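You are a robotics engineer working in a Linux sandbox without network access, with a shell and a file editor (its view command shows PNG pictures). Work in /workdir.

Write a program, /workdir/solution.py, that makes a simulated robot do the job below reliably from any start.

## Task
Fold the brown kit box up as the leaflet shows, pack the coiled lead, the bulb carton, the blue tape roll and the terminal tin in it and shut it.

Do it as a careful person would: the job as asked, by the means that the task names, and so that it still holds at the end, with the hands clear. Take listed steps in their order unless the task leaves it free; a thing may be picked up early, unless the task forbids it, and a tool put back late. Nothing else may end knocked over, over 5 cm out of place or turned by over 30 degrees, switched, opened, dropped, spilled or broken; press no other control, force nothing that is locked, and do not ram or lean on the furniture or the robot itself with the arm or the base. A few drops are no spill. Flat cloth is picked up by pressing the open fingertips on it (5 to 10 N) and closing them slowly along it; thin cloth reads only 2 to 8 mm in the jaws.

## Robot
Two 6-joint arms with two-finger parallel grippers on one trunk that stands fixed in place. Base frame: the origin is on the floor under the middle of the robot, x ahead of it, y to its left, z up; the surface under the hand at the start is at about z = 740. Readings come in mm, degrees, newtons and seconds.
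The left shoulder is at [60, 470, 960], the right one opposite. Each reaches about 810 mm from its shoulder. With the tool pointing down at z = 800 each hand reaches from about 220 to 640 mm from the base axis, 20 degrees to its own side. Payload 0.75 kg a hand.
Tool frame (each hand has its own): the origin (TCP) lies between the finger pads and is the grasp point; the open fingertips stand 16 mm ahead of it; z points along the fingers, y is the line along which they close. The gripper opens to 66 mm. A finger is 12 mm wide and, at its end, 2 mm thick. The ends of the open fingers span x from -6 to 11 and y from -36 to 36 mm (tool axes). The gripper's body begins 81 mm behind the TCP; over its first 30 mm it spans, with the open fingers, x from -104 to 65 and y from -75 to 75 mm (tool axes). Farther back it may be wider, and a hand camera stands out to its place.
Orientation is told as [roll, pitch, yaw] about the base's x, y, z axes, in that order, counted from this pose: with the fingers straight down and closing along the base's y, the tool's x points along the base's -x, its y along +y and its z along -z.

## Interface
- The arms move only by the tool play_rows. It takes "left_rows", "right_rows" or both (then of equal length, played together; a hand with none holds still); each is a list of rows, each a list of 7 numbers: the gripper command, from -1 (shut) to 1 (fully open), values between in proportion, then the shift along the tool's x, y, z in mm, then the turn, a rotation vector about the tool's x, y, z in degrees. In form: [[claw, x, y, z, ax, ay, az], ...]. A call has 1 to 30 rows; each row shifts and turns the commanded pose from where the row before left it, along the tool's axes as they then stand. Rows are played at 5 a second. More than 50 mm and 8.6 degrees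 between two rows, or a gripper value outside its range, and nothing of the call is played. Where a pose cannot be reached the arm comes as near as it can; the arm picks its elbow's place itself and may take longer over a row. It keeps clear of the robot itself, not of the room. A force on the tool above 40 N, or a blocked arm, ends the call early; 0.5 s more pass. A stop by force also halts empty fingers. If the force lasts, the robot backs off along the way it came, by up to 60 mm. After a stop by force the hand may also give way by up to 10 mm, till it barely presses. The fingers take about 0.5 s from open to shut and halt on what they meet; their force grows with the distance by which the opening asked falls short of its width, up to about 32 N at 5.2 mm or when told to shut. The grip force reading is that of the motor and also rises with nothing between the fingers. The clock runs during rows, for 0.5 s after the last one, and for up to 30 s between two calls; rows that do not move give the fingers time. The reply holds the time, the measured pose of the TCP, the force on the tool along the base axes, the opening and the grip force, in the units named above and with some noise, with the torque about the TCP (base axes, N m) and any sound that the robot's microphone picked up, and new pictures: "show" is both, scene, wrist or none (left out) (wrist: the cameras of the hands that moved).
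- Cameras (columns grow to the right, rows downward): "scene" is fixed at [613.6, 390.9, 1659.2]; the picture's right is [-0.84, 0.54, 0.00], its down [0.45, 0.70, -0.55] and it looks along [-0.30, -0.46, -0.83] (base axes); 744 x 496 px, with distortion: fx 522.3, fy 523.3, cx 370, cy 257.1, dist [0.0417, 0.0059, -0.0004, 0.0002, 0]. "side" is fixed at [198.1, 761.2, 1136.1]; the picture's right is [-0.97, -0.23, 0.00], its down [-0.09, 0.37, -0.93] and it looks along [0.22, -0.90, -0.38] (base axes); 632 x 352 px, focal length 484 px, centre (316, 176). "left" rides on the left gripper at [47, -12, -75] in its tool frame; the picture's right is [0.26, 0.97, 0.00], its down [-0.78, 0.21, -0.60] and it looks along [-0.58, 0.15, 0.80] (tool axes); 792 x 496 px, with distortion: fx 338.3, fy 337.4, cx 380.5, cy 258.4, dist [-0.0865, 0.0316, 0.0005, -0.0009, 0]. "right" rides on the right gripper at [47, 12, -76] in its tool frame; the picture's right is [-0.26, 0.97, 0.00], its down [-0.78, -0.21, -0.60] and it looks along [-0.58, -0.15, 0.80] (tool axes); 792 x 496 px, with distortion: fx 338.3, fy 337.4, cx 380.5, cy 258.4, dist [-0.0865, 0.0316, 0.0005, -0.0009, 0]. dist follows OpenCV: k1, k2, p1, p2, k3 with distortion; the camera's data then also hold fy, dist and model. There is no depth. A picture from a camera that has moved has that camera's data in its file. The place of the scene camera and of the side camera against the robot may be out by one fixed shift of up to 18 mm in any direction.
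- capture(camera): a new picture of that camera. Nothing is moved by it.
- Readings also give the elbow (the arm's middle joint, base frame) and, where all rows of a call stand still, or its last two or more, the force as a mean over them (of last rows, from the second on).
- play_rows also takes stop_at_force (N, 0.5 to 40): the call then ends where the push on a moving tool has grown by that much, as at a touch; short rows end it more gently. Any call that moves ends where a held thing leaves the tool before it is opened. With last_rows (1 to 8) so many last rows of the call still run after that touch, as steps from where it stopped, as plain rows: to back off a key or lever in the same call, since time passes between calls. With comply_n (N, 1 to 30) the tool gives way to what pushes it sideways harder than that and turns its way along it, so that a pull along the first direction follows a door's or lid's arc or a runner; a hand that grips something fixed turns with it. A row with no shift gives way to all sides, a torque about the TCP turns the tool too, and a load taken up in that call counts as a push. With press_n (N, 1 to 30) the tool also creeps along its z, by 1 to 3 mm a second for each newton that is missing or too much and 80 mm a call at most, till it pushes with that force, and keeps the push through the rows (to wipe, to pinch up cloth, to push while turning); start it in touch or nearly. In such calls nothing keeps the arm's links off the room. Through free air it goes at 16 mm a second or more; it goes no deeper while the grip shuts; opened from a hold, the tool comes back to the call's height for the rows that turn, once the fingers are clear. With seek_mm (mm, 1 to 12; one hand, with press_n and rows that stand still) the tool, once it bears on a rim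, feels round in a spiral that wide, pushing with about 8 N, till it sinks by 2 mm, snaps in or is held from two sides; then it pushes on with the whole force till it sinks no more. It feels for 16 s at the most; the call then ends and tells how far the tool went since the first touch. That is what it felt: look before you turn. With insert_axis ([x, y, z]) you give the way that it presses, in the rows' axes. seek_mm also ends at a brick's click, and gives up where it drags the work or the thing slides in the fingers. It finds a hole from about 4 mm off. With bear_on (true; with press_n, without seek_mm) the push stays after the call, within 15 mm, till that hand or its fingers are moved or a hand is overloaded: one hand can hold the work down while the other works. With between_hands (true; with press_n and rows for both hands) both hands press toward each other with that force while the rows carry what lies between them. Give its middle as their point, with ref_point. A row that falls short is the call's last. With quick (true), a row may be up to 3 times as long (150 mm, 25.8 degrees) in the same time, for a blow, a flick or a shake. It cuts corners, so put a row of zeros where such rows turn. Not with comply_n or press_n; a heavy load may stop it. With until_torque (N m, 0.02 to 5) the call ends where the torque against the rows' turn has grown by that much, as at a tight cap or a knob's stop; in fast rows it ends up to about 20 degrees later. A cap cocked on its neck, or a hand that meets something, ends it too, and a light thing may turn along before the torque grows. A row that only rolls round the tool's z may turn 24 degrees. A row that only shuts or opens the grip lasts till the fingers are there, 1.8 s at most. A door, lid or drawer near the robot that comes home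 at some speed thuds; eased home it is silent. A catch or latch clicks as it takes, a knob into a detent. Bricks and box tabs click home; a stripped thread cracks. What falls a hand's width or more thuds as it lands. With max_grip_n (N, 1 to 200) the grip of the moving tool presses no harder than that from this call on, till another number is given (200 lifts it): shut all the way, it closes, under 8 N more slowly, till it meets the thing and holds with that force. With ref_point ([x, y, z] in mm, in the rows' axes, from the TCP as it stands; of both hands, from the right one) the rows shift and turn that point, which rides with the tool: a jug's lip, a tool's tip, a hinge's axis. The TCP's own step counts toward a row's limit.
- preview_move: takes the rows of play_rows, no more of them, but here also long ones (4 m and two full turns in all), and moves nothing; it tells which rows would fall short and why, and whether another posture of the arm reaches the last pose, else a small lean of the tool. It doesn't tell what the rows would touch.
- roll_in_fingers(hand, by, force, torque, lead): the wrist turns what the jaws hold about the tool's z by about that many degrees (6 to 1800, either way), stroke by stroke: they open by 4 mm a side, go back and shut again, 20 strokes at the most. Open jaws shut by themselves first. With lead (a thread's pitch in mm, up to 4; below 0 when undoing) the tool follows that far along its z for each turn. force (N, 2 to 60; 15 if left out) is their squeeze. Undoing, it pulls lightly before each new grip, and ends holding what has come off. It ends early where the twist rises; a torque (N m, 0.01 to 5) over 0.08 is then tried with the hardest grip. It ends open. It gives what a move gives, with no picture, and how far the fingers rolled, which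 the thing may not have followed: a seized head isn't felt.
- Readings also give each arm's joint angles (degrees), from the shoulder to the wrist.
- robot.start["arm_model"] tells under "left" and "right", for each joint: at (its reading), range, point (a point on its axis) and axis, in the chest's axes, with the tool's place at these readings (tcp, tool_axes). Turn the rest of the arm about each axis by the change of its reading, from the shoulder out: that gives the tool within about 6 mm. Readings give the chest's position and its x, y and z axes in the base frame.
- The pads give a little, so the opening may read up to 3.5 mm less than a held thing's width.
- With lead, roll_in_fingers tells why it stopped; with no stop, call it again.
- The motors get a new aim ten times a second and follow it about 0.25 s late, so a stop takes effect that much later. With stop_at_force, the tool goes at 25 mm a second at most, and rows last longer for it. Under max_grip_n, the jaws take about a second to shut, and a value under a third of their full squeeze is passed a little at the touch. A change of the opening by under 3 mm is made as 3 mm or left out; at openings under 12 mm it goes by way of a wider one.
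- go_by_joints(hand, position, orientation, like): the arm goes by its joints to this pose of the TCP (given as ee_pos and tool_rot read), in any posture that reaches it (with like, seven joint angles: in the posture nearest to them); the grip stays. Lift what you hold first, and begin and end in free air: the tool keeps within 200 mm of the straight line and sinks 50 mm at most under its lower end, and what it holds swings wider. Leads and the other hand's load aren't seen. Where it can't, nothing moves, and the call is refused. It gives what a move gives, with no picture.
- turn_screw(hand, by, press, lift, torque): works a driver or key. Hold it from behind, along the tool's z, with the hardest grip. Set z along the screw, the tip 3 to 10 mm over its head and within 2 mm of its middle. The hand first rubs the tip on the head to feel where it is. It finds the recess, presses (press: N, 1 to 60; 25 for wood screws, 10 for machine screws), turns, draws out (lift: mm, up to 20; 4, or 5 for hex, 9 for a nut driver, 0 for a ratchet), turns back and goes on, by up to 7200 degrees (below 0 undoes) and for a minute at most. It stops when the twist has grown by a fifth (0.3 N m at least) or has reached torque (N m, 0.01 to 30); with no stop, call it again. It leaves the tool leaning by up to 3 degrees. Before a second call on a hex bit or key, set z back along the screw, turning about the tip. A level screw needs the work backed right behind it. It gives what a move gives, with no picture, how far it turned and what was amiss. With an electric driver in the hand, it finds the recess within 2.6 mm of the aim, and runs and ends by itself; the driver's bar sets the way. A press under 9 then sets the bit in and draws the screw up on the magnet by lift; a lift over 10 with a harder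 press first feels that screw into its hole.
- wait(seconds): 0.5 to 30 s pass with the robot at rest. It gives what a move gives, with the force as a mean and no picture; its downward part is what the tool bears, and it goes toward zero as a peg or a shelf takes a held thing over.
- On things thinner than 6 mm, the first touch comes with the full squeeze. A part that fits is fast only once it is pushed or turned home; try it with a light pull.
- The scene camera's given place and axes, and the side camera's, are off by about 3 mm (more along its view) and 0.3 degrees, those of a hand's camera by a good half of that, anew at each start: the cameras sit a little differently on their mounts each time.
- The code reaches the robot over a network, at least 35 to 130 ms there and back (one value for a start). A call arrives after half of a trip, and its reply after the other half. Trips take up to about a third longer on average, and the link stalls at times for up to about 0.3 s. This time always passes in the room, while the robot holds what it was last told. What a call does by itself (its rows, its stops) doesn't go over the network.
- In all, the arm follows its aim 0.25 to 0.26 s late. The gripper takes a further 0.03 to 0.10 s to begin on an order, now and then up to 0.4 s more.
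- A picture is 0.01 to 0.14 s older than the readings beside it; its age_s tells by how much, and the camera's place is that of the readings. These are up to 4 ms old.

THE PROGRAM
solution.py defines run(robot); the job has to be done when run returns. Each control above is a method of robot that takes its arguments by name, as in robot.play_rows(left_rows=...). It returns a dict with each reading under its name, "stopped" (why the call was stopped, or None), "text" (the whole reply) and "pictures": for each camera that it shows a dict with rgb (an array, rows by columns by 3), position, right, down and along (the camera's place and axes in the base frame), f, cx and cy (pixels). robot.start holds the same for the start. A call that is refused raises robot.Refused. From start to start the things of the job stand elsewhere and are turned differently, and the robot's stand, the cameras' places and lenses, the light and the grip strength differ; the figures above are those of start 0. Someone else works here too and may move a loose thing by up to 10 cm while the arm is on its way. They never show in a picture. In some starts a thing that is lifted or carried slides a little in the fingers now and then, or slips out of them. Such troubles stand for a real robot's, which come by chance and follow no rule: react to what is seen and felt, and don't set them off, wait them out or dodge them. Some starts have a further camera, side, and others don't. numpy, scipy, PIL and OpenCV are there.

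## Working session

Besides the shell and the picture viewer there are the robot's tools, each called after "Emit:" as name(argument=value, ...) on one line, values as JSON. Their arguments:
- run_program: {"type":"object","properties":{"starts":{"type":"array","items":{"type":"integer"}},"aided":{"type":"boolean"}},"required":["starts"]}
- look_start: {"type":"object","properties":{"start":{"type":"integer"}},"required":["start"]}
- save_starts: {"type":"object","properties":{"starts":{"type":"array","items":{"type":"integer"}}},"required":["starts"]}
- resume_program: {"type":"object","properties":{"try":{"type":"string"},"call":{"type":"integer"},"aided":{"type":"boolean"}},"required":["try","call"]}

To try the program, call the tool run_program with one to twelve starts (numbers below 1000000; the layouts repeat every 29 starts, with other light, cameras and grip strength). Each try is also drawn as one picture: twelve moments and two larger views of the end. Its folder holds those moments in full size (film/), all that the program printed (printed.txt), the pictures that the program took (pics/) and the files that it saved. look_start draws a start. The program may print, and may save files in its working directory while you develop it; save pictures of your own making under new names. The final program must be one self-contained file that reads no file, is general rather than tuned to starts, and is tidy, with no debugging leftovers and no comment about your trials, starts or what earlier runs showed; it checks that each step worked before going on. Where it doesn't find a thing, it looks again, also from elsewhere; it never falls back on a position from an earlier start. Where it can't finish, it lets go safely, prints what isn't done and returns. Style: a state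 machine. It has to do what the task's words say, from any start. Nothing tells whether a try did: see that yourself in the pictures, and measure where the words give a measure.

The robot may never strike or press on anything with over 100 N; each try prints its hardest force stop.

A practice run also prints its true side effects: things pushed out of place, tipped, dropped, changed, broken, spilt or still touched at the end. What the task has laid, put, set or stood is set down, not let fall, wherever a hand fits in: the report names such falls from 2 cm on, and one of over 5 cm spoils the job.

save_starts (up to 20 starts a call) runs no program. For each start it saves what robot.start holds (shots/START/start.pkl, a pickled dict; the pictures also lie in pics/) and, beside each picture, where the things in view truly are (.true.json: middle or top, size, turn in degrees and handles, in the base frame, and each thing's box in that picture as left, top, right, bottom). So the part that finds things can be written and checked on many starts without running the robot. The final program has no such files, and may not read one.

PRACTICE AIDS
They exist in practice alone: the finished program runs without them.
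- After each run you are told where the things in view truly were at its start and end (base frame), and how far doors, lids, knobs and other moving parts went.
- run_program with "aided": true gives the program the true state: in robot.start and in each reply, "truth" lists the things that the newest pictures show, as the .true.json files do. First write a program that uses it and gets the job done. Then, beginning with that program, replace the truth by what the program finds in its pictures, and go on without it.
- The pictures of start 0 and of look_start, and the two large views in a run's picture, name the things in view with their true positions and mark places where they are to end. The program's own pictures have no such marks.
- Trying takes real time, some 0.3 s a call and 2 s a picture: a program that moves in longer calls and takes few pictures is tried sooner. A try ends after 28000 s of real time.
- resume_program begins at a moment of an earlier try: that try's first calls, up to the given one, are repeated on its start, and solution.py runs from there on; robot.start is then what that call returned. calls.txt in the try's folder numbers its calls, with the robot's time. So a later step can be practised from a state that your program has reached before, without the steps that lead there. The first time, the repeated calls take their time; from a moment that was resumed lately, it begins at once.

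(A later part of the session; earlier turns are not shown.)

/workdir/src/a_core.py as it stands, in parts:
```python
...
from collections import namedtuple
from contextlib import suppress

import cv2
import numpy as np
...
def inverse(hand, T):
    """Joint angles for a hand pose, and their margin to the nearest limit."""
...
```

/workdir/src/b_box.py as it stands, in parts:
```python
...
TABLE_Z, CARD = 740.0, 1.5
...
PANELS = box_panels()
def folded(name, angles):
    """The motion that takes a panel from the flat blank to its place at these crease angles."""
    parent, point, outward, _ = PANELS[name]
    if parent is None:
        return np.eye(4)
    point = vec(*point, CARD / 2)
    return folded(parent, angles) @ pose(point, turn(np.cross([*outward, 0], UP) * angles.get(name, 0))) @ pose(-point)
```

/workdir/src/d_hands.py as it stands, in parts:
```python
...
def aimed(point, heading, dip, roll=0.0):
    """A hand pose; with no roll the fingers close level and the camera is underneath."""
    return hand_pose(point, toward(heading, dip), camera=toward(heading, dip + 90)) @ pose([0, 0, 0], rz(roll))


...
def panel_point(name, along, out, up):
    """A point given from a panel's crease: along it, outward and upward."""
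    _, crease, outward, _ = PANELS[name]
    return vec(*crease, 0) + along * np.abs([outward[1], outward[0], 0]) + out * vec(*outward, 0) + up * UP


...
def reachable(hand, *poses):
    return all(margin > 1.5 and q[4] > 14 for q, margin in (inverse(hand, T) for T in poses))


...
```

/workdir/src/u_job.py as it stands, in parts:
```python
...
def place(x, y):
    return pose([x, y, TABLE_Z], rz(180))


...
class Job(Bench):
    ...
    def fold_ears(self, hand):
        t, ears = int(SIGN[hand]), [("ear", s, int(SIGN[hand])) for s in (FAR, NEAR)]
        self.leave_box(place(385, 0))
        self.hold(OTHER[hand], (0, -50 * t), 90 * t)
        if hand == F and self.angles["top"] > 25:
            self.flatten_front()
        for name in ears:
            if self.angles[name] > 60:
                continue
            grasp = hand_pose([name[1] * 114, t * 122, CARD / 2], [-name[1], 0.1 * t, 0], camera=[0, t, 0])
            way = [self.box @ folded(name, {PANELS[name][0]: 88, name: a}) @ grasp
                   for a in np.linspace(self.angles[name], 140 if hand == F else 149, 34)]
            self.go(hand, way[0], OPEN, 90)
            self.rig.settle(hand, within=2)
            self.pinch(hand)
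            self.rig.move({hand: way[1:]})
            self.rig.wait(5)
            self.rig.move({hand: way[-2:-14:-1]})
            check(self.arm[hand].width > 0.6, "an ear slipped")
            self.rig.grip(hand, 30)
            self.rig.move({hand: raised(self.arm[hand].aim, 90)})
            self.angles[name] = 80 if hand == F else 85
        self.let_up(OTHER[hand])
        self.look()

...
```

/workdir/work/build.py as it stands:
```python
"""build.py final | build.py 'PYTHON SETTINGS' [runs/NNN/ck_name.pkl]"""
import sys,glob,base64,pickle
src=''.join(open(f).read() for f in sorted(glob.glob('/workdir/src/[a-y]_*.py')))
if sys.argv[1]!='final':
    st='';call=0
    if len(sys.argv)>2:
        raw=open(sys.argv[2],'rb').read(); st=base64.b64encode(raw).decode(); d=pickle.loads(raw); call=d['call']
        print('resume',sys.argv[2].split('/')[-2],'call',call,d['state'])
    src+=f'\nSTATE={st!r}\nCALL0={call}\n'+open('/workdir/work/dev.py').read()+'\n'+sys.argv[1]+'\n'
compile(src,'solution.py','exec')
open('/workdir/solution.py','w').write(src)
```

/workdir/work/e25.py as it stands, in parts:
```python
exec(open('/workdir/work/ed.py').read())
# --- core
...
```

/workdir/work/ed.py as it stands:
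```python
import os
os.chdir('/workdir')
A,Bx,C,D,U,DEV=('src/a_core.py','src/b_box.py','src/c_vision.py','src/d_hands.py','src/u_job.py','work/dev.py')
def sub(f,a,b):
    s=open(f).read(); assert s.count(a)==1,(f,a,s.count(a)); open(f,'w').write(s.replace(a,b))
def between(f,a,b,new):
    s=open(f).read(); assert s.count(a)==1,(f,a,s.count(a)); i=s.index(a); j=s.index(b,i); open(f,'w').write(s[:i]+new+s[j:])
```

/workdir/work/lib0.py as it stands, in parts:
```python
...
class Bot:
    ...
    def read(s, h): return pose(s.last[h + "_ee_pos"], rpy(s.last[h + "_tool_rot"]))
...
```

```bash
cd /workdir; cat > work/e26.py <<'E'
exec(open('/workdir/work/ed.py').read())
sub(U,'''            way = [self.box @ folded(name, {PANELS[name][0]: 88, name: a}) @ grasp
                   for a in np.linspace(self.angles[name], 140 if hand == F else 149, 34)]
''','''            way = [self.box @ folded(name, {PANELS[name][0]: 88, name: a}) @ grasp
                   for a in np.linspace(self.angles[name], 140 if hand == F else 149, 44)]
            way = way[:38] + list(takewhile(lambda T: reachable(hand, T), way[38:]))
''')
sub(U,"way[-2:-14:-1]","way[-2:-18:-1]")
sub(A,"from contextlib import suppress\n","from contextlib import suppress\nfrom itertools import takewhile\n")
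E
python3 work/e26.py; time python3 work/dry.py 5 19 | cut -c1-220
```

```text
start 5
   DRY roll_in {'l.rail~other.cam': 2.0}
   DRY roll_in.grip {'l.rail~other.cam': 2.0}
   DRY roll_in {'l.rail~other.cam': 5.7}
   DRY roll_in.grip {'l.rail~other.cam': 5.7}
   TROUBLE 332 a hand can't get to [ 378. -258.  886.] ['lift_lid', 'move']
start 19
   DRY make_room.set_aside.carry_item {'l.f+1~leaf': 3.3}
   DRY roll_in {'r.rail~other.cam': 2.0}
   DRY roll_in.grip {'r.rail~other.cam': 2.0}
   DRY roll_in {'r.rail~other.cam': 5.2}
   DRY roll_in.grip {'r.rail~other.cam': 5.2}
   TROUBLE 335 a hand can't get to [ 378. -258.  886.] ['lift_lid', 'move']
real	0m16.091s
user	0m15.436s
sys	0m0.127s
```

```bash
cd /workdir; cat > /tmp/lid.py <<'E'
import glob
exec(''.join(open(f).read() for f in sorted(glob.glob('/workdir/src/[a-y]_*.py'))))
box=place(378,0)
grasp = aimed(panel_point("flap", 0, 19, CARD / 2), -90, 0, 90)
for b in (0,18,36,48,60,72):
  for f in (30,40,50,60):
    T=box@folded("flap",{"back":b,"flap":f})@grasp
    q,m=inverse(B,T); print(b,f,np.round(T[:3,3]),np.round(q),round(m,1))
E
python3 /tmp/lid.py; git log --oneline 2>/dev/null | head; ls work; grep -n "lift_lid" -A22 work/e2[2-5].py | head -120
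```

```text
0 30 [ 378. -317.  750.] [ -6.  41. 123.  75.  63. -72.] 28.9
0 40 [ 378. -315.  753.] [ -2.  34. 125.  72.  53. -65.] 35.5
0 50 [ 378. -313.  755.] [  3.  29. 126.  66.  45. -54.] 41.0
0 60 [ 378. -310.  757.] [  9.  25. 126.  55.  37. -38.] 34.2
18 30 [ 378. -303.  821.] [  4.  18. 127.  60.  51. -42.] 47.6
18 40 [ 378. -300.  823.] [ 10.  14. 125.  47.  45. -26.] 42.1
18 50 [ 378. -297.  825.] [ 16.  13. 123.  32.  43.  -8.] 39.7
18 60 [ 378. -294.  826.] [ 22.  13. 119.  16.  44.  11.] 41.2
36 30 [ 378. -267.  885.] [ 20.   7. 118.  30.  51.   2.] 48.1
36 40 [ 378. -264.  886.] [ 25.   8. 113.  16.  54.  17.] 51.0
36 50 [ 378. -261.  886.] [ 31.  10. 108.   4.  59.  29.] 56.5
36 60 [ 378. -258.  886.] [ 36.  14. 103.  -5.  67.  38.] 56.0
48 30 [ 378. -234.  919.] [ 31.   8. 106.  12.  61.  26.] 57.9
48 40 [ 378. -230.  920.] [ 36.  11. 100.   2.  68.  35.] 58.1
48 50 [ 378. -227.  920.] [40. 16. 94. -6. 76. 42.] 50.1
48 60 [ 378. -224.  919.] [ 44.  21.  87. -13.  85.  47.] 41.4
60 30 [ 378. -193.  946.] [41. 15. 90.  0. 76. 41.] 50.1
60 40 [ 378. -190.  946.] [45. 20. 82. -7. 85. 46.] 41.0
60 50 [ 378. -187.  945.] [ 48.  26.  74. -13.  94.  49.] 31.6
60 60 [ 378. -184.  944.] [ 51.  33.  67. -19. 104.  50.] 22.1
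72 30 [ 378. -148.  964.] [49. 27. 68. -8. 94. 49.] 31.8
72 40 [ 378. -145.  963.] [ 52.  34.  58. -14. 105.  50.] 21.0
72 50 [ 378. -142.  962.] [ 54.  43.  47. -20. 116.  49.] 9.9
72 60 [ 378. -139.  960.] [ 56.  53.  32. -28. 128.  45.] -2.0
a.png
build.py
cal.pkl
cal2.pkl
cal3.py
d.sh
dev.py
dry.py
e1.py
e10.py
e11.py
e12.py
e13.py
e14.py
e15.py
e16.py
e17.py
e18.py
e19.py
e2.py
e20.py
e21.py
e22.py
e23.py
e24.py
e25.py
e26.py
e3.py
e4.py
e5.py
e6.py
e7.py
e8.py
e9.py
ed.py
env.py
errm.py
flat.py
fr2.py
fric.py
geo.py
geom.py
hm.py
items.py
last.sh
lay.py
lib0.py
old
old_vision.py
ortho.py
plat.py
refine.py
s.png
sheet.py
snap.py
stiff.py
sum.sh
t.py
t0.py
t1.py
t2.py
t3.py
t4.py
t5.py
t6.py
template.png
tips.py
vs.py
```

```bash
cd /workdir; grep -n "range(6, 7\|range(6,\|way((back" work/e*.py | head; ls work/old; sed -n '/def lift_lid/,/def shut/p' solution.py
```

```text
work/e25.py:127:sub(U,"way([(b, 47 - b / 5) for b in range(6, 73, 6)] + [(b, 47 - b / 9) for b in range(66, 35, -6)])","way((back, 60) for back in [*range(6, 73, 6), *range(66, 35, -6)])")
a_core.py
b_box.py
c_vision.py
d_hands.py
t_task.py
u_job.py
    def lift_lid(self):
        """The front hand holds the box down; the other one lifts the lid by its flap, so that the back wall's crease gives."""
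        self.middle = 150
        self.leave_box(place(378, 0))
        self.look("flap")
        self.unsure = ["lid"]
        if self.angles.get("back", 0) > 10:
            return
        self.hold_by_tin()
        grasp = aimed(panel_point("flap", 0, 19, CARD / 2), -90, 0, 90)

        def way(angles):
            return [self.box @ folded("flap", {"back": b, "flap": f}) @ grasp for b, f in angles]
        T, = way([(0, 50)])
        self.go(B, T @ pose([0, 0, -40]), 28)
        self.rig.settle(B, within=2)
        self.rig.move({B: T}, 8)
        self.pinch(B)
        self.rig.move({B: way([(b, 47 - b / 5) for b in range(6, 73, 6)] + [(b, 47 - b / 9) for b in range(66, 35, -6)])}, 12)
        self.let_go(B)
        self.angles.update(back=16, lid=11)

    def push_lid(self):
        """The back hand gets behind the lid and pushes it over till the flap hangs above the front wall."""
        def behind_lid(lean, off=0):
            """The lean is that of the lid from lying flat; the back wall goes first."""
            back = max(self.angles["back"], min(90, lean * 15 / 16))
            point = apply(folded("lid", {"back": back, "lid": lean - back}), [0, 245, -2 - off])
            return self.box @ aimed(point, -90, np.interp(lean, [30, 96, 110, 158], [12, 21, 22, 34]), 90)
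        start = np.clip(self.angles["back"] + self.angles["lid"] - 5, 30, 150)
        if start < 80 and not self.arm[F].push.any():
            self.hold_by_tin()
        T = behind_lid(start, 8)
        self.go(B, shifted(T, *(self.box[:3, 1] * 90 * (start < 100) + UP * 30 * (start >= 100))), 0, 260)
        self.rig.move({B: [T] + [behind_lid(lean) for lean in np.arange(start, 111, 10)]}, 10)
        if self.arm[F].push.any():
            self.let_up(F)
            self.rig.move({F: [self.box @ aimed(p, 90, 60, 180) for p in ([20, -40, 70], [0, -170, 110])]})
        self.rig.move({B: [behind_lid(lean) for lean in np.linspace(max(start, 116), 158, 8)]}, 8)
        self.rig.settle(B, within=2)
        self.angles.update(back=89, lid=68)

    def shut(self):
```

```bash
cd /workdir; cat > work/e27.py <<'E'
exec(open('/workdir/work/ed.py').read())
sub(U,"way((back, 60) for back in","way((back, min(60, 84 - back / 2)) for back in")
E
python3 work/e27.py; time python3 work/dry.py 5 19 | cut -c1-220
```

```text
start 5
   DRY roll_in {'l.rail~other.cam': 2.0}
   DRY roll_in.grip {'l.rail~other.cam': 2.0}
   DRY roll_in {'l.rail~other.cam': 5.7}
   DRY roll_in.grip {'l.rail~other.cam': 5.7}
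END 368 1038s  lead [ 140.  -228.6] carton [-108.  -287.9] roll [-187.9 -178.3] tin [ 77.3 442.4]
start 19
   DRY make_room.set_aside.carry_item {'l.f+1~leaf': 3.3}
   DRY roll_in {'r.rail~other.cam': 2.0}
   DRY roll_in.grip {'r.rail~other.cam': 2.0}
   DRY roll_in {'r.rail~other.cam': 5.2}
   DRY roll_in.grip {'r.rail~other.cam': 5.2}
END 371 1042s  lead [ 41.7 427.5] carton [-116.2  321.1] roll [ 97.7 590.2] tin [ -12.8 -272. ]
real	0m16.655s
user	0m16.569s
sys	0m0.109s
```

```bash
cd /workdir; ls shots | tr '\n' ' '; time CLEAR=0 python3 work/dry.py $(seq 0 28) | grep -v "^END" | tr '\n' ' ' | cut -c1-1500; python3 work/build.py 'SNAP={"lift_lid","shut"}'
```

```text
0 1 10 11 12 13 14 15 16 17 18 19 2 20 21 22 23 24 25 26 27 28 29 3 30 31 4 47 48 5 6 7 8 9 start 0 start 1 start 2 start 3 start 4 start 5 start 6 start 7 start 8 start 9 start 10 start 11 start 12 start 13 start 14 start 15 start 16 start 17 start 18 start 19 start 20 start 21 start 22 start 23 start 24 start 25 start 26 start 27 start 28 
real	0m47.949s
user	0m46.989s
sys	0m0.420s
```

Emit:
run_program(starts=[59,61,62,67,76,77,83,68,69,70,71,72], aided=true)

```text
start 59: the program ran to its end; ended at 1054 s after 593 calls; force stops 0; side effects: none; picture: runs/053_start59/film.png
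truly, at the start (base frame, mm): brown kit box middle [471.0, -14.0, 741.0], turned 171.0 degrees; coiled lead middle [480.0, 296.0, 750.0], turned -117.0 degrees; brown kit box inside top [471.0, -15.0, 742.0], turned 171.0 degrees; bulb carton middle [702.0, 255.0, 754.0], turned 148.0 degrees; blue tape roll middle [596.0, 219.0, 749.0], turned -6.0 degrees; terminal tin middle [361.0, -446.0, 750.0], turned -57.0 degrees; brown kit box right back ear middle [343.0, -106.0, 741.0], turned to 0.0 degrees (shut 90.0, open 0.0); brown kit box right front ear middle [378.0, 114.0, 741.0], turned to -0.0 degrees (shut 90.0, open 0.0); brown kit box right lid wing middle [334.0, -218.0, 741.0], turned to 0.0 degrees (shut 90.0, open 0.0); brown kit box inner wall middle [498.0, 154.0, 741.0], turned to -0.0 degrees (shut 90.0, open 0.0); brown kit box back wall middle [453.0, -125.0, 741.0], turned to -0.0 degrees (shut 90.0, open 0.0); brown kit box wall top middle [493.0, 125.0, 741.0], turned to -0.0 degrees (shut 90.0, open 0.0); brown kit box right side middle [360.0, 4.0, 741.0], turned to -0.0 degrees (shut 90.0, open 0.0); brown kit box front wall middle [489.0, 97.0, 741.0], turned to -0.0 degrees (shut 90.0, open 0.0); brown kit box lid middle [436.0, -231.0, 741.0], turned to 0.0 degrees (shut 90.0, open 0.0); brown kit box lid flap middle [420.0, -332.0, 741.0], turned to 0.0 degrees (shut 90.0, open 0.0)
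truly, at the end (base frame, mm): brown kit box middle [388.0, 49.0, 741.0], turned -175.0 degrees; coiled lead middle [473.0, 382.0, 750.0], turned -105.0 degrees; brown kit box inside top [388.0, 48.0, 743.0], turned -175.0 degrees; bulb carton middle [591.0, 332.0, 754.0], turned 152.0 degrees; blue tape roll middle [594.0, 421.0, 749.0], turned 14.0 degrees; terminal tin middle [361.0, -446.0, 750.0], turned -57.0 degrees; brown kit box wall top middle [380.0, 132.0, 795.0], turned to 71.8 degrees (shut 90.0, open 0.0); brown kit box inner wall middle [381.0, 127.0, 770.0], turned to 103.6 degrees (shut 90.0, open 0.0); brown kit box front wall middle [380.0, 135.0, 768.0], turned to 89.5 degrees (shut 90.0, open 0.0); brown kit box right front ear middle [323.0, 127.0, 768.0], turned to 89.6 degrees (shut 90.0, open 0.0); brown kit box right back ear middle [337.0, -45.0, 768.0], turned to 76.7 degrees (shut 90.0, open 0.0); brown kit box left front ear middle [437.0, 137.0, 767.0], turned to 89.6 degrees (shut 90.0, open 0.0); brown kit box lid middle [407.0, -169.0, 741.0], turned to 0.2 degrees (shut 90.0, open 0.0); brown kit box back wall middle [397.0, -62.0, 741.0], turned to -0.3 degrees (shut 90.0, open 0.0); brown kit box left back ear middle [452.0, -30.0, 768.0], turned to 85.5 degrees (shut 90.0, open 0.0); brown kit box right lid wing middle [305.0, -182.0, 741.0], turned to 0.1 degrees (shut 90.0, open 0.0)
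truly, parts that move: brown kit box right back ear turns from 90 (shut) to 0 (open) degrees: 0 at the start, -30.3 to 138.3 on the way, 76.7 at the end; brown kit box right front ear turns from 90 (shut) to 0 (open) degrees: -0 at the start, -30.4 to 141.5 on the way, 89.6 at the end; brown kit box right lid wing turns from 90 (shut) to 0 (open) degrees: 0 at the start, 0 to 0.3 on the way, 0.1 at the end; brown kit box inner wall turns from 90 (shut) to 0 (open) degrees: -0 at the start, -3.7 to 107.9 on the way, 103.6 at the end; brown kit box back wall turns from 90 (shut) to 0 (open) degrees: -0 at the start, -1.2 to 3.7 on the way, -0.3 at the end; brown kit box wall top turns from 90 (shut) to 0 (open) degrees: -0 at the start, -0.4 to 98.4 on the way, 71.8 at the end; brown kit box right side turns from 90 (shut) to 0 (open) degrees: -0 at the start, -20.3 to 148.8 on the way, 89.4 at the end; brown kit box front wall turns from 90 (shut) to 0 (open) degrees: -0 at the start, -3.2 to 90.5 on the way, 89.5 at the end
get hold of the blank: a pinch missed the card
get hold of the blank: a pinch missed the card
latch the front wall: the tabs haven't clicked home
latch the front wall: the tabs haven't clicked home
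latch the front wall: the tabs haven't clicked home
latch the front wall: the tabs haven't clicked home
latch the front wall: the tabs haven't clicked home
Not done: latch the front wall; raise the far wing; raise the near wing; raise the flap; stand the wings up; pack the coiled lead; pack the bulb carton; pack the blue tape roll; pack the terminal tin; lift the lid; shut the box

start 61: the program ran to its end; ended at 1758 s after 973 calls; force stops 0; side effects: none; picture: runs/053_start61/film.png
truly, at the start (base frame, mm): brown kit box middle [457.0, -152.0, 741.0], turned 161.0 degrees; coiled lead middle [378.0, 222.0, 750.0], turned 139.0 degrees; brown kit box inside top [457.0, -154.0, 742.0], turned 161.0 degrees; bulb carton middle [564.0, 109.0, 754.0], turned 42.0 degrees; blue tape roll middle [566.0, 266.0, 749.0], turned 18.0 degrees; terminal tin middle [413.0, -578.0, 750.0], turned 66.0 degrees; brown kit box right side middle [350.0, -116.0, 741.0], turned to -0.0 degrees (shut 90.0, open 0.0); brown kit box right back ear middle [315.0, -221.0, 741.0], turned to 0.0 degrees (shut 90.0, open 0.0); brown kit box back wall middle [421.0, -258.0, 741.0], turned to -0.0 degrees (shut 90.0, open 0.0); brown kit box right front ear middle [387.0, -10.0, 741.0], turned to -0.0 degrees (shut 90.0, open 0.0); brown kit box front wall middle [493.0, -46.0, 741.0], turned to -0.0 degrees (shut 90.0, open 0.0); brown kit box right lid wing middle [287.0, -330.0, 741.0], turned to 0.0 degrees (shut 90.0, open 0.0); brown kit box lid middle [386.0, -360.0, 741.0], turned to 0.0 degrees (shut 90.0, open 0.0); brown kit box left side middle [564.0, -189.0, 741.0], turned to -0.0 degrees (shut 90.0, open 0.0); brown kit box left back ear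 middle [527.0, -294.0, 741.0], turned to 0.0 degrees (shut 90.0, open 0.0); brown kit box wall top middle [503.0, -19.0, 741.0], turned to -0.0 degrees (shut 90.0, open 0.0)
truly, at the end (base frame, mm): brown kit box middle [416.0, 204.0, 741.0], turned 158.0 degrees; coiled lead middle [442.0, 209.0, 753.0], turned 69.0 degrees; brown kit box inside top [415.0, 202.0, 742.0], turned 158.0 degrees; bulb carton middle [382.0, 238.0, 756.0], turned -111.0 degrees; blue tape roll middle [428.0, 148.0, 752.0], turned 112.0 degrees; terminal tin middle [364.0, 158.0, 753.0], turned -31.0 degrees; brown kit box wall top middle [446.0, 281.0, 794.0], turned to 80.0 degrees (shut 90.0, open 0.0); brown kit box right side middle [335.0, 236.0, 768.0], turned to 88.7 degrees (shut 90.0, open 0.0); brown kit box right lid wing middle [271.0, 68.0, 827.0], turned to 82.9 degrees (shut 90.0, open 0.0); brown kit box right front ear middle [393.0, 302.0, 768.0], turned to 89.9 degrees (shut 90.0, open 0.0); brown kit box inner wall middle [445.0, 278.0, 769.0], turned to 99.1 degrees (shut 90.0, open 0.0); brown kit box lid flap middle [326.0, -23.0, 892.0], turned to 49.3 degrees (shut 90.0, open 0.0); brown kit box front wall middle [447.0, 284.0, 768.0], turned to 89.6 degrees (shut 90.0, open 0.0); brown kit box right back ear middle [329.0, 144.0, 768.0], turned to 81.6 degrees (shut 90.0, open 0.0); brown kit box left front ear middle [499.0, 260.0, 767.0], turned to 89.6 degrees (shut 90.0, open 0.0); brown kit box lid middle [345.0, 25.0, 811.0], turned to 37.2 degrees (shut 90.0, open 0.0)
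truly, parts that move: brown kit box right side turns from 90 (shut) to 0 (open) degrees: -0 at the start, -11.4 to 155 on the way, 88.7 at the end; brown kit box right back ear turns from 90 (shut) to 0 (open) degrees: 0 at the start, -55.5 to 140 on the way, 81.6 at the end; brown kit box back wall turns from 90 (shut) to 0 (open) degrees: -0 at the start, -0.8 to 60.4 on the way, 26.1 at the end; brown kit box right front ear turns from 90 (shut) to 0 (open) degrees: -0 at the start, -55.5 to 140.5 on the way, 89.9 at the end; brown kit box front wall turns from 90 (shut) to 0 (open) degrees: -0 at the start, -0.1 to 90.5 on the way, 89.6 at the end; brown kit box right lid wing turns from 90 (shut) to 0 (open) degrees: 0 at the start, 0 to 150.1 on the way, 82.9 at the end; brown kit box lid turns from 90 (shut) to 0 (open) degrees: 0 at the start, -0.7 to 86.7 on the way, 37.2 at the end; brown kit box left side turns from 90 (shut) to 0 (open) degrees: -0 at the start, -0 to 158.7 on the way, 89.9 at the end
shut the box: the lid doesn't stay shut
shut the box: the lid doesn't stay shut
shut the box: the lid doesn't stay shut
shut the box: the flap doesn't go in
shut the box: the box isn't to be seen
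Not done: shut the box

start 62: the program ran to its end; ended at 1362 s after 737 calls; force stops 1, the hardest at 40 N; side effects: none; picture: runs/053_start62/film.png
truly, at the start (base frame, mm): brown kit box middle [439.0, -18.0, 741.0], turned -154.0 degrees; coiled lead middle [308.0, 256.0, 750.0], turned -167.0 degrees; brown kit box inside top [440.0, -20.0, 742.0], turned -154.0 degrees; bulb carton middle [440.0, 376.0, 754.0], turned 66.0 degrees; blue tape roll middle [447.0, 253.0, 749.0], turned -61.0 degrees; terminal tin middle [448.0, -512.0, 750.0], turned 6.0 degrees; brown kit box inner wall middle [366.0, 135.0, 741.0], turned to -0.0 degrees (shut 90.0, open 0.0); brown kit box wall top middle [378.0, 109.0, 741.0], turned to -0.0 degrees (shut 90.0, open 0.0); brown kit box front wall middle [391.0, 83.0, 741.0], turned to -0.0 degrees (shut 90.0, open 0.0); brown kit box right front ear middle [290.0, 34.0, 741.0], turned to -0.0 degrees (shut 90.0, open 0.0); brown kit box right side middle [338.0, -67.0, 741.0], turned to -0.0 degrees (shut 90.0, open 0.0); brown kit box left front ear middle [492.0, 131.0, 741.0], turned to -0.0 degrees (shut 90.0, open 0.0); brown kit box right back ear middle [386.0, -167.0, 741.0], turned to 0.0 degrees (shut 90.0, open 0.0); brown kit box back wall middle [488.0, -119.0, 741.0], turned to -0.0 degrees (shut 90.0, open 0.0); brown kit box left side middle [541.0, 30.0, 741.0], turned to -0.0 degrees (shut 90.0, open 0.0); brown kit box right lid wing middle [443.0, -264.0, 741.0], turned to 0.0 degrees (shut 90.0, open 0.0)
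truly, at the end (base frame, mm): brown kit box middle [465.0, 143.0, 741.0], turned 177.0 degrees; coiled lead middle [495.0, 166.0, 753.0], turned 143.0 degrees; brown kit box inside top [465.0, 142.0, 742.0], turned 177.0 degrees; bulb carton middle [427.0, 173.0, 756.0], turned -94.0 degrees; blue tape roll middle [493.0, 110.0, 752.0], turned 57.0 degrees; terminal tin middle [425.0, 96.0, 753.0], turned -82.0 degrees; brown kit box wall top middle [469.0, 226.0, 794.0], turned to 77.5 degrees (shut 90.0, open 0.0); brown kit box right front ear middle [411.0, 229.0, 768.0], turned to 89.9 degrees (shut 90.0, open 0.0); brown kit box right side middle [378.0, 148.0, 768.0], turned to 88.6 degrees (shut 90.0, open 0.0); brown kit box inner wall middle [469.0, 223.0, 769.0], turned to 101.5 degrees (shut 90.0, open 0.0); brown kit box front wall middle [469.0, 229.0, 768.0], turned to 89.6 degrees (shut 90.0, open 0.0); brown kit box right lid wing middle [373.0, -15.0, 843.0], turned to 86.8 degrees (shut 90.0, open 0.0); brown kit box lid flap middle [455.0, -60.0, 909.0], turned to 90.3 degrees (shut 90.0, open 0.0); brown kit box left front ear middle [526.0, 223.0, 768.0], turned to 89.6 degrees (shut 90.0, open 0.0); brown kit box right back ear middle [402.0, 60.0, 768.0], turned to 82.8 degrees (shut 90.0, open 0.0); brown kit box lid middle [456.0, -35.0, 829.0], turned to 35.2 degrees (shut 90.0, open 0.0)
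truly, parts that move: brown kit box inner wall turns from 90 (shut) to 0 (open) degrees: -0 at the start, -3.9 to 107.9 on the way, 101.5 at the end; brown kit box wall top turns from 90 (shut) to 0 (open) degrees: -0 at the start, -0.4 to 99.2 on the way, 77.5 at the end; brown kit box front wall turns from 90 (shut) to 0 (open) degrees: -0 at the start, -0.5 to 90.5 on the way, 89.6 at the end; brown kit box right front ear turns from 90 (shut) to 0 (open) degrees: -0 at the start, -42 to 139.9 on the way, 89.9 at the end; brown kit box right side turns from 90 (shut) to 0 (open) degrees: -0 at the start, -7.2 to 151.4 on the way, 88.6 at the end; brown kit box left front ear turns from 90 (shut) to 0 (open) degrees: -0 at the start, -65.1 to 140.9 on the way, 89.6 at the end; brown kit box right back ear turns from 90 (shut) to 0 (open) degrees: 0 at the start, -42 to 142.2 on the way, 82.8 at the end; brown kit box back wall turns from 90 (shut) to 0 (open) degrees: -0 at the start, -0.6 to 52 on the way, 22 at the end
shut the box: the lid doesn't stay shut
shut the box: stopped in row 1 (left hand): the force on the tool passed its limit at 40 N (the readings are from after the stop); the commanded pose is now the measured one
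shut the box: the box isn't to be seen
shut the box: the box isn't to be seen
shut the box: the box isn't to be seen
Not done: shut the box

start 67: the program ran to its end; ended at 1297 s after 678 calls; force stops 1, the hardest at 40 N; side effects: none; picture: runs/053_start67/film.png
truly, at the start (base frame, mm): brown kit box middle [467.0, -98.0, 741.0], turned 177.0 degrees; coiled lead middle [320.0, 284.0, 750.0], turned -162.0 degrees; brown kit box inside top [467.0, -99.0, 742.0], turned 177.0 degrees; bulb carton middle [655.0, 202.0, 754.0], turned -172.0 degrees; blue tape roll middle [424.0, 295.0, 749.0], turned 99.0 degrees; terminal tin middle [449.0, -506.0, 750.0], turned -154.0 degrees; brown kit box right back ear middle [349.0, -203.0, 741.0], turned to 0.0 degrees (shut 90.0, open 0.0); brown kit box back wall middle [461.0, -210.0, 741.0], turned to -0.0 degrees (shut 90.0, open 0.0); brown kit box right side middle [355.0, -92.0, 741.0], turned to -0.0 degrees (shut 90.0, open 0.0); brown kit box right front ear middle [361.0, 20.0, 741.0], turned to -0.0 degrees (shut 90.0, open 0.0); brown kit box right lid wing middle [352.0, -315.0, 741.0], turned to 0.0 degrees (shut 90.0, open 0.0); brown kit box lid middle [455.0, -317.0, 741.0], turned to 0.0 degrees (shut 90.0, open 0.0); brown kit box inner wall middle [477.0, 72.0, 741.0], turned to -0.0 degrees (shut 90.0, open 0.0); brown kit box wall top middle [475.0, 43.0, 741.0], turned to -0.0 degrees (shut 90.0, open 0.0); brown kit box front wall middle [473.0, 14.0, 741.0], turned to -0.0 degrees (shut 90.0, open 0.0); brown kit box left back ear middle [573.0, -216.0, 741.0], turned to 0.0 degrees (shut 90.0, open 0.0)
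truly, at the end (base frame, mm): brown kit box middle [426.0, 153.0, 741.0], turned -177.0 degrees; coiled lead middle [454.0, 177.0, 753.0], turned 148.0 degrees; brown kit box inside top [426.0, 152.0, 742.0], turned -177.0 degrees; bulb carton middle [385.0, 177.0, 756.0], turned 93.0 degrees; blue tape roll middle [459.0, 124.0, 752.0], turned 77.0 degrees; terminal tin middle [392.0, 111.0, 753.0], turned 121.0 degrees; brown kit box wall top middle [421.0, 236.0, 794.0], turned to 78.0 degrees (shut 90.0, open 0.0); brown kit box right front ear middle [363.0, 232.0, 768.0], turned to 89.9 degrees (shut 90.0, open 0.0); brown kit box inner wall middle [421.0, 233.0, 769.0], turned to 101.1 degrees (shut 90.0, open 0.0); brown kit box front wall middle [421.0, 239.0, 768.0], turned to 89.6 degrees (shut 90.0, open 0.0); brown kit box right side middle [339.0, 148.0, 768.0], turned to 88.5 degrees (shut 90.0, open 0.0); brown kit box left front ear middle [478.0, 239.0, 768.0], turned to 89.6 degrees (shut 90.0, open 0.0); brown kit box right lid wing middle [354.0, -26.0, 836.0], turned to 89.9 degrees (shut 90.0, open 0.0); brown kit box right back ear middle [372.0, 62.0, 768.0], turned to 80.5 degrees (shut 90.0, open 0.0); brown kit box lid flap middle [438.0, -69.0, 895.0], turned to 93.5 degrees (shut 90.0, open 0.0); brown kit box left side middle [512.0, 158.0, 768.0], turned to 89.6 degrees (shut 90.0, open 0.0)
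truly, parts that move: brown kit box right back ear turns from 90 (shut) to 0 (open) degrees: 0 at the start, -48.9 to 138.2 on the way, 80.5 at the end; brown kit box back wall turns from 90 (shut) to 0 (open) degrees: -0 at the start, -0.6 to 49.6 on the way, 18.1 at the end; brown kit box right side turns from 90 (shut) to 0 (open) degrees: -0 at the start, -7.4 to 153.1 on the way, 88.5 at the end; brown kit box right front ear turns from 90 (shut) to 0 (open) degrees: -0 at the start, -48.9 to 140.6 on the way, 89.9 at the end; brown kit box right lid wing turns from 90 (shut) to 0 (open) degrees: 0 at the start, 0 to 151.4 on the way, 89.9 at the end; brown kit box lid turns from 90 (shut) to 0 (open) degrees: 0 at the start, -0.8 to 71.9 on the way, 31.6 at the end; brown kit box inner wall turns from 90 (shut) to 0 (open) degrees: -0 at the start, -3.6 to 108.2 on the way, 101.1 at the end; brown kit box wall top turns from 90 (shut) to 0 (open) degrees: -0 at the start, -0.5 to 100.1 on the way, 78 at the end
pack the blue tape roll: a hand can't get to [408. -37. 748.]
pack the blue tape roll: a hand can't get to [408. -37. 748.]
pack the blue tape roll: the blue tape roll has been moved
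shut the box: stopped in row 1 (left hand): the force on the tool passed its limit at 40 N (the readings are from after the stop) (hand on the other arm); the commanded pose is now the measured one
shut the box: the box isn't to be seen
shut the box: the box isn't to be seen
shut the box: the box isn't to be seen
shut the box: the box isn't to be seen
Not done: shut the box

start 76: the program ran to its end; ended at 1403 s after 757 calls; force stops 0; side effects: none; picture: runs/053_start76/film.png
truly, at the start (base frame, mm): brown kit box middle [446.0, -155.0, 741.0], turned 12.0 degrees; coiled lead middle [467.0, 327.0, 750.0], turned 56.0 degrees; brown kit box inside top [446.0, -154.0, 742.0], turned 12.0 degrees; bulb carton middle [351.0, 255.0, 754.0], turned -172.0 degrees; blue tape roll middle [604.0, 241.0, 749.0], turned 159.0 degrees; terminal tin middle [322.0, -500.0, 750.0], turned -69.0 degrees; brown kit box left side middle [336.0, -179.0, 741.0], turned to -0.0 degrees (shut 90.0, open 0.0); brown kit box left back ear middle [313.0, -70.0, 741.0], turned to 0.0 degrees (shut 90.0, open 0.0); brown kit box back wall middle [422.0, -46.0, 741.0], turned to -0.0 degrees (shut 90.0, open 0.0); brown kit box left front ear middle [361.0, -289.0, 741.0], turned to -0.0 degrees (shut 90.0, open 0.0); brown kit box lid flap middle [377.0, 160.0, 741.0], turned to 0.0 degrees (shut 90.0, open 0.0); brown kit box left lid wing middle [298.0, 41.0, 741.0], turned to 0.0 degrees (shut 90.0, open 0.0); brown kit box lid middle [399.0, 59.0, 741.0], turned to 0.0 degrees (shut 90.0, open 0.0); brown kit box front wall middle [470.0, -265.0, 741.0], turned to -0.0 degrees (shut 90.0, open 0.0); brown kit box right lid wing middle [499.0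, 85.0, 741.0], turned to 0.0 degrees (shut 90.0, open 0.0); brown kit box wall top middle [477.0, -293.0, 741.0], turned to -0.0 degrees (shut 90.0, open 0.0)
truly, at the end (base frame, mm): brown kit box middle [408.0, -128.0, 741.0], turned -3.0 degrees; coiled lead middle [437.0, -161.0, 753.0], turned 159.0 degrees; brown kit box inside top [408.0, -126.0, 742.0], turned -3.0 degrees; bulb carton middle [368.0, -152.0, 756.0], turned -92.0 degrees; blue tape roll middle [441.0, -97.0, 752.0], turned -91.0 degrees; terminal tin middle [373.0, -84.0, 753.0], turned 26.0 degrees; brown kit box wall top middle [404.0, -211.0, 794.0], turned to 77.1 degrees (shut 90.0, open 0.0); brown kit box left front ear middle [346.0, -208.0, 768.0], turned to 89.9 degrees (shut 90.0, open 0.0); brown kit box inner wall middle [404.0, -207.0, 769.0], turned to 101.9 degrees (shut 90.0, open 0.0); brown kit box front wall middle [403.0, -214.0, 768.0], turned to 89.6 degrees (shut 90.0, open 0.0); brown kit box left side middle [321.0, -123.0, 768.0], turned to 88.5 degrees (shut 90.0, open 0.0); brown kit box right front ear middle [461.0, -214.0, 768.0], turned to 89.6 degrees (shut 90.0, open 0.0); brown kit box lid flap middle [419.0, 84.0, 898.0], turned to 101.9 degrees (shut 90.0, open 0.0); brown kit box right side middle [494.0, -132.0, 768.0], turned to 89.3 degrees (shut 90.0, open 0.0); brown kit box left lid wing middle [334.0, 45.0, 839.0], turned to 89.7 degrees (shut 90.0, open 0.0); brown kit box left back ear middle [354.0, -38.0, 768.0], turned to 82.0 degrees (shut 90.0, open 0.0)
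truly, parts that move: brown kit box left side turns from 90 (shut) to 0 (open) degrees: -0 at the start, -12.8 to 149.2 on the way, 88.5 at the end; brown kit box left back ear turns from 90 (shut) to 0 (open) degrees: 0 at the start, -32.4 to 140.5 on the way, 82 at the end; brown kit box back wall turns from 90 (shut) to 0 (open) degrees: -0 at the start, -0.8 to 51.2 on the way, 18.8 at the end; brown kit box left front ear turns from 90 (shut) to 0 (open) degrees: -0 at the start, -32.5 to 140.9 on the way, 89.9 at the end; brown kit box lid flap turns from 90 (shut) to 0 (open) degrees: 0 at the start, 0 to 172 on the way, 101.9 at the end; brown kit box left lid wing turns from 90 (shut) to 0 (open) degrees: 0 at the start, 0 to 156.5 on the way, 89.7 at the end; brown kit box lid turns from 90 (shut) to 0 (open) degrees: 0 at the start, -0.2 to 75.4 on the way, 34.8 at the end; brown kit box front wall turns from 90 (shut) to 0 (open) degrees: -0 at the start, -0.1 to 90.5 on the way, 89.6 at the end
pack the coiled lead: the coiled lead has been moved
shut the box: the box isn't to be seen
shut the box: the box isn't to be seen
shut the box: the box isn't to be seen
shut the box: the box isn't to be seen
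shut the box: the box isn't to be seen
Not done: shut the box

start 77: the program ran to its end; ended at 1229 s after 650 calls; force stops 1, the hardest at 40 N; side effects: none; picture: runs/053_start77/film.png
truly, at the start (base frame, mm): brown kit box middle [397.0, -224.0, 741.0], turned -20.0 degrees; coiled lead middle [504.0, 192.0, 750.0], turned -33.0 degrees; brown kit box inside top [398.0, -223.0, 742.0], turned -20.0 degrees; bulb carton middle [616.0, 38.0, 754.0], turned -150.0 degrees; blue tape roll middle [507.0, 364.0, 749.0], turned 113.0 degrees; terminal tin middle [316.0, -484.0, 750.0], turned 153.0 degrees; brown kit box right side middle [503.0, -263.0, 741.0], turned to -0.0 degrees (shut 90.0, open 0.0); brown kit box front wall middle [359.0, -330.0, 741.0], turned to -0.0 degrees (shut 90.0, open 0.0); brown kit box right front ear middle [464.0, -368.0, 741.0], turned to -0.0 degrees (shut 90.0, open 0.0); brown kit box wall top middle [349.0, -357.0, 741.0], turned to -0.0 degrees (shut 90.0, open 0.0); brown kit box inner wall middle [339.0, -384.0, 741.0], turned to -0.0 degrees (shut 90.0, open 0.0); brown kit box back wall middle [436.0, -119.0, 741.0], turned to -0.0 degrees (shut 90.0, open 0.0); brown kit box right back ear middle [541.0, -158.0, 741.0], turned to 0.0 degrees (shut 90.0, open 0.0); brown kit box left side middle [291.0, -186.0, 741.0], turned to -0.0 degrees (shut 90.0, open 0.0); brown kit box left front ear middle [253.0, -291.0, 741.0], turned to -0.0 degrees (shut 90.0, open 0.0); brown kit box left lid wing middle [377.0, 20.0, 741.0], turned to 0.0 degrees (shut 90.0, open 0.0)
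truly, at the end (base frame, mm): brown kit box middle [443.0, -148.0, 741.0], turned -1.0 degrees; coiled lead middle [472.0, -174.0, 753.0], turned 88.0 degrees; brown kit box inside top [443.0, -147.0, 742.0], turned -1.0 degrees; bulb carton middle [405.0, -171.0, 756.0], turned -91.0 degrees; blue tape roll middle [476.0, -120.0, 752.0], turned -144.0 degrees; terminal tin middle [411.0, -115.0, 753.0], turned -112.0 degrees; brown kit box wall top middle [441.0, -231.0, 794.0], turned to 78.7 degrees (shut 90.0, open 0.0); brown kit box left front ear middle [383.0, -230.0, 768.0], turned to 89.9 degrees (shut 90.0, open 0.0); brown kit box left side middle [356.0, -146.0, 768.0], turned to 88.6 degrees (shut 90.0, open 0.0); brown kit box inner wall middle [441.0, -228.0, 769.0], turned to 100.4 degrees (shut 90.0, open 0.0); brown kit box front wall middle [441.0, -234.0, 768.0], turned to 89.6 degrees (shut 90.0, open 0.0); brown kit box left lid wing middle [365.0, 22.0, 840.0], turned to 91.1 degrees (shut 90.0, open 0.0); brown kit box lid flap middle [448.0, 65.0, 905.0], turned to 85.3 degrees (shut 90.0, open 0.0); brown kit box right front ear middle [498.0, -233.0, 768.0], turned to 89.6 degrees (shut 90.0, open 0.0); brown kit box left back ear middle [386.0, -61.0, 768.0], turned to 82.6 degrees (shut 90.0, open 0.0); brown kit box right side middle [529.0, -150.0, 768.0], turned to 89.4 degrees (shut 90.0, open 0.0)
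truly, parts that move: brown kit box right side turns from 90 (shut) to 0 (open) degrees: -0 at the start, -0 to 149.1 on the way, 89.4 at the end; brown kit box front wall turns from 90 (shut) to 0 (open) degrees: -0 at the start, -0.5 to 90.6 on the way, 89.6 at the end; brown kit box right front ear turns from 90 (shut) to 0 (open) degrees: -0 at the start, -31.7 to 141.4 on the way, 89.6 at the end; brown kit box wall top turns from 90 (shut) to 0 (open) degrees: -0 at the start, -0.3 to 100.1 on the way, 78.7 at the end; brown kit box inner wall turns from 90 (shut) to 0 (open) degrees: -0 at the start, -4 to 108.2 on the way, 100.4 at the end; brown kit box back wall turns from 90 (shut) to 0 (open) degrees: -0 at the start, -0.7 to 53 on the way, 20 at the end; brown kit box right back ear turns from 90 (shut) to 0 (open) degrees: 0 at the start, -31.6 to 146.5 on the way, 85 at the end; brown kit box left side turns from 90 (shut) to 0 (open) degrees: -0 at the start, -11.7 to 149.5 on the way, 88.6 at the end
shut the box: stopped in row 1 (right hand): the force on the tool passed its limit at 40 N (the readings are from after the stop); the commanded pose is now the measured one
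shut the box: the box isn't to be seen
shut the box: the box isn't to be seen
shut the box: the box isn't to be seen
shut the box: the box isn't to be seen
Not done: shut the box

start 83: the program ran to its end; ended at 1289 s after 704 calls; force stops 0; side effects: none; picture: runs/053_start83/film.png
truly, at the start (base frame, mm): brown kit box middle [411.0, 12.0, 741.0], turned -163.0 degrees; coiled lead middle [420.0, 309.0, 750.0], turned -102.0 degrees; brown kit box inside top [411.0, 11.0, 742.0], turned -163.0 degrees; bulb carton middle [659.0, 188.0, 754.0], turned -6.0 degrees; blue tape roll middle [519.0, 298.0, 749.0], turned 34.0 degrees; terminal tin middle [347.0, -386.0, 750.0], turned 18.0 degrees; brown kit box right back ear middle [336.0, -127.0, 741.0], turned to 0.0 degrees (shut 90.0, open 0.0); brown kit box right side middle [303.0, -21.0, 741.0], turned to -0.0 degrees (shut 90.0, open 0.0); brown kit box back wall middle [444.0, -95.0, 741.0], turned to -0.0 degrees (shut 90.0, open 0.0); brown kit box inner wall middle [360.0, 175.0, 741.0], turned to -0.0 degrees (shut 90.0, open 0.0); brown kit box left front ear middle [485.0, 153.0, 741.0], turned to -0.0 degrees (shut 90.0, open 0.0); brown kit box wall top middle [369.0, 147.0, 741.0], turned to -0.0 degrees (shut 90.0, open 0.0); brown kit box front wall middle [377.0, 119.0, 741.0], turned to -0.0 degrees (shut 90.0, open 0.0); brown kit box right lid wing middle [378.0, -231.0, 741.0], turned to 0.0 degrees (shut 90.0, open 0.0); brown kit box right front ear middle [270.0, 86.0, 741.0], turned to -0.0 degrees (shut 90.0, open 0.0); brown kit box lid middle [476.0, -197.0, 741.0], turned to 0.0 degrees (shut 90.0, open 0.0)
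truly, at the end (base frame, mm): brown kit box middle [374.0, 5.0, 741.0], turned -179.0 degrees; coiled lead middle [403.0, 33.0, 753.0], turned -166.0 degrees; brown kit box inside top [374.0, 4.0, 742.0], turned -179.0 degrees; bulb carton middle [335.0, 34.0, 756.0], turned -89.0 degrees; blue tape roll middle [403.0, -27.0, 752.0], turned -86.0 degrees; terminal tin middle [341.0, -35.0, 753.0], turned -84.0 degrees; brown kit box wall top middle [373.0, 88.0, 794.0], turned to 89.4 degrees (shut 90.0, open 0.0); brown kit box lid flap middle [373.0, 82.0, 772.0], turned to 88.1 degrees (shut 90.0, open 0.0); brown kit box front wall middle [373.0, 91.0, 768.0], turned to 89.5 degrees (shut 90.0, open 0.0); brown kit box right front ear middle [316.0, 87.0, 768.0], turned to 89.6 degrees (shut 90.0, open 0.0); brown kit box inner wall middle [373.0, 85.0, 768.0], turned to 91.1 degrees (shut 90.0, open 0.0); brown kit box left front ear middle [430.0, 89.0, 768.0], turned to 89.6 degrees (shut 90.0, open 0.0); brown kit box lid middle [375.0, 0.0, 794.0], turned to 90.7 degrees (shut 90.0, open 0.0); brown kit box back wall middle [376.0, -81.0, 768.0], turned to 89.2 degrees (shut 90.0, open 0.0); brown kit box right back ear middle [318.0, -79.0, 768.0], turned to 89.6 degrees (shut 90.0, open 0.0); brown kit box right lid wing middle [292.0, 2.0, 773.0], turned to 89.0 degrees (shut 90.0, open 0.0)
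truly, parts that move: brown kit box right back ear turns from 90 (shut) to 0 (open) degrees: 0 at the start, -31.2 to 142 on the way, 89.6 at the end; brown kit box right side turns from 90 (shut) to 0 (open) degrees: -0 at the start, -4.3 to 149 on the way, 89.2 at the end; brown kit box back wall turns from 90 (shut) to 0 (open) degrees: -0 at the start, -0.7 to 90.5 on the way, 89.2 at the end; brown kit box inner wall turns from 90 (shut) to 0 (open) degrees: -0 at the start, -4 to 107.6 on the way, 91.1 at the end; brown kit box left front ear turns from 90 (shut) to 0 (open) degrees: -0 at the start, -65.2 to 140.9 on the way, 89.6 at the end; brown kit box wall top turns from 90 (shut) to 0 (open) degrees: -0 at the start, -0.2 to 99.2 on the way, 89.4 at the end; brown kit box front wall turns from 90 (shut) to 0 (open) degrees: -0 at the start, -1.7 to 90.5 on the way, 89.5 at the end; brown kit box right lid wing turns from 90 (shut) to 0 (open) degrees: 0 at the start, 0 to 149.8 on the way, 89 at the end
pack the blue tape roll: a hand can't get to [411. -35. 748.]
pack the blue tape roll: a hand can't get to [411. -35. 748.]
pack the blue tape roll: the blue tape roll has been moved

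start 68: the program ran to its end; ended at 1601 s after 924 calls; force stops 0; side effects: none; picture: runs/053_start68/film.png
truly, at the start (base frame, mm): brown kit box middle [428.0, -61.0, 741.0], turned 176.0 degrees; coiled lead middle [399.0, 213.0, 750.0], turned -59.0 degrees; brown kit box inside top [427.0, -62.0, 742.0], turned 176.0 degrees; bulb carton middle [580.0, 147.0, 754.0], turned -100.0 degrees; blue tape roll middle [526.0, 322.0, 749.0], turned -30.0 degrees; terminal tin middle [455.0, -482.0, 750.0], turned -160.0 degrees; brown kit box back wall middle [419.0, -172.0, 741.0], turned to -0.0 degrees (shut 90.0, open 0.0); brown kit box right back ear middle [307.0, -163.0, 741.0], turned to 0.0 degrees (shut 90.0, open 0.0); brown kit box right side middle [315.0, -52.0, 741.0], turned to -0.0 degrees (shut 90.0, open 0.0); brown kit box left back ear middle [531.0, -180.0, 741.0], turned to 0.0 degrees (shut 90.0, open 0.0); brown kit box lid middle [411.0, -279.0, 741.0], turned to 0.0 degrees (shut 90.0, open 0.0); brown kit box left side middle [540.0, -69.0, 741.0], turned to -0.0 degrees (shut 90.0, open 0.0); brown kit box right lid wing middle [308.0, -275.0, 741.0], turned to 0.0 degrees (shut 90.0, open 0.0); brown kit box front wall middle [436.0, 51.0, 741.0], turned to -0.0 degrees (shut 90.0, open 0.0); brown kit box left lid wing middle [513.0, -291.0, 741.0], turned to 0.0 degrees (shut 90.0, open 0.0); brown kit box right front ear middle [324.0, 60.0, 741.0], turned to -0.0 degrees (shut 90.0, open 0.0)
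truly, at the end (base frame, mm): brown kit box middle [380.0, 130.0, 741.0], turned -179.0 degrees; coiled lead middle [410.0, 156.0, 753.0], turned -110.0 degrees; brown kit box inside top [380.0, 128.0, 742.0], turned -179.0 degrees; bulb carton middle [342.0, 157.0, 756.0], turned -89.0 degrees; blue tape roll middle [415.0, 93.0, 752.0], turned 71.0 degrees; terminal tin middle [379.0, 11.0, 753.0], turned 147.0 degrees; brown kit box wall top middle [378.0, 213.0, 794.0], turned to 85.7 degrees (shut 90.0, open 0.0); brown kit box front wall middle [378.0, 215.0, 768.0], turned to 89.5 degrees (shut 90.0, open 0.0); brown kit box inner wall middle [379.0, 209.0, 768.0], turned to 93.5 degrees (shut 90.0, open 0.0); brown kit box right front ear middle [321.0, 211.0, 768.0], turned to 89.6 degrees (shut 90.0, open 0.0); brown kit box left front ear middle [435.0, 214.0, 768.0], turned to 89.6 degrees (shut 90.0, open 0.0); brown kit box lid flap middle [388.0, -173.0, 792.0], turned to 68.1 degrees (shut 90.0, open 0.0); brown kit box right side middle [294.0, 128.0, 768.0], turned to 89.0 degrees (shut 90.0, open 0.0); brown kit box left side middle [467.0, 132.0, 768.0], turned to 89.8 degrees (shut 90.0, open 0.0); brown kit box right lid wing middle [304.0, -90.0, 777.0], turned to 92.1 degrees (shut 90.0, open 0.0); brown kit box left back ear middle [440.0, 45.0, 767.0], turned to 84.4 degrees (shut 90.0, open 0.0)
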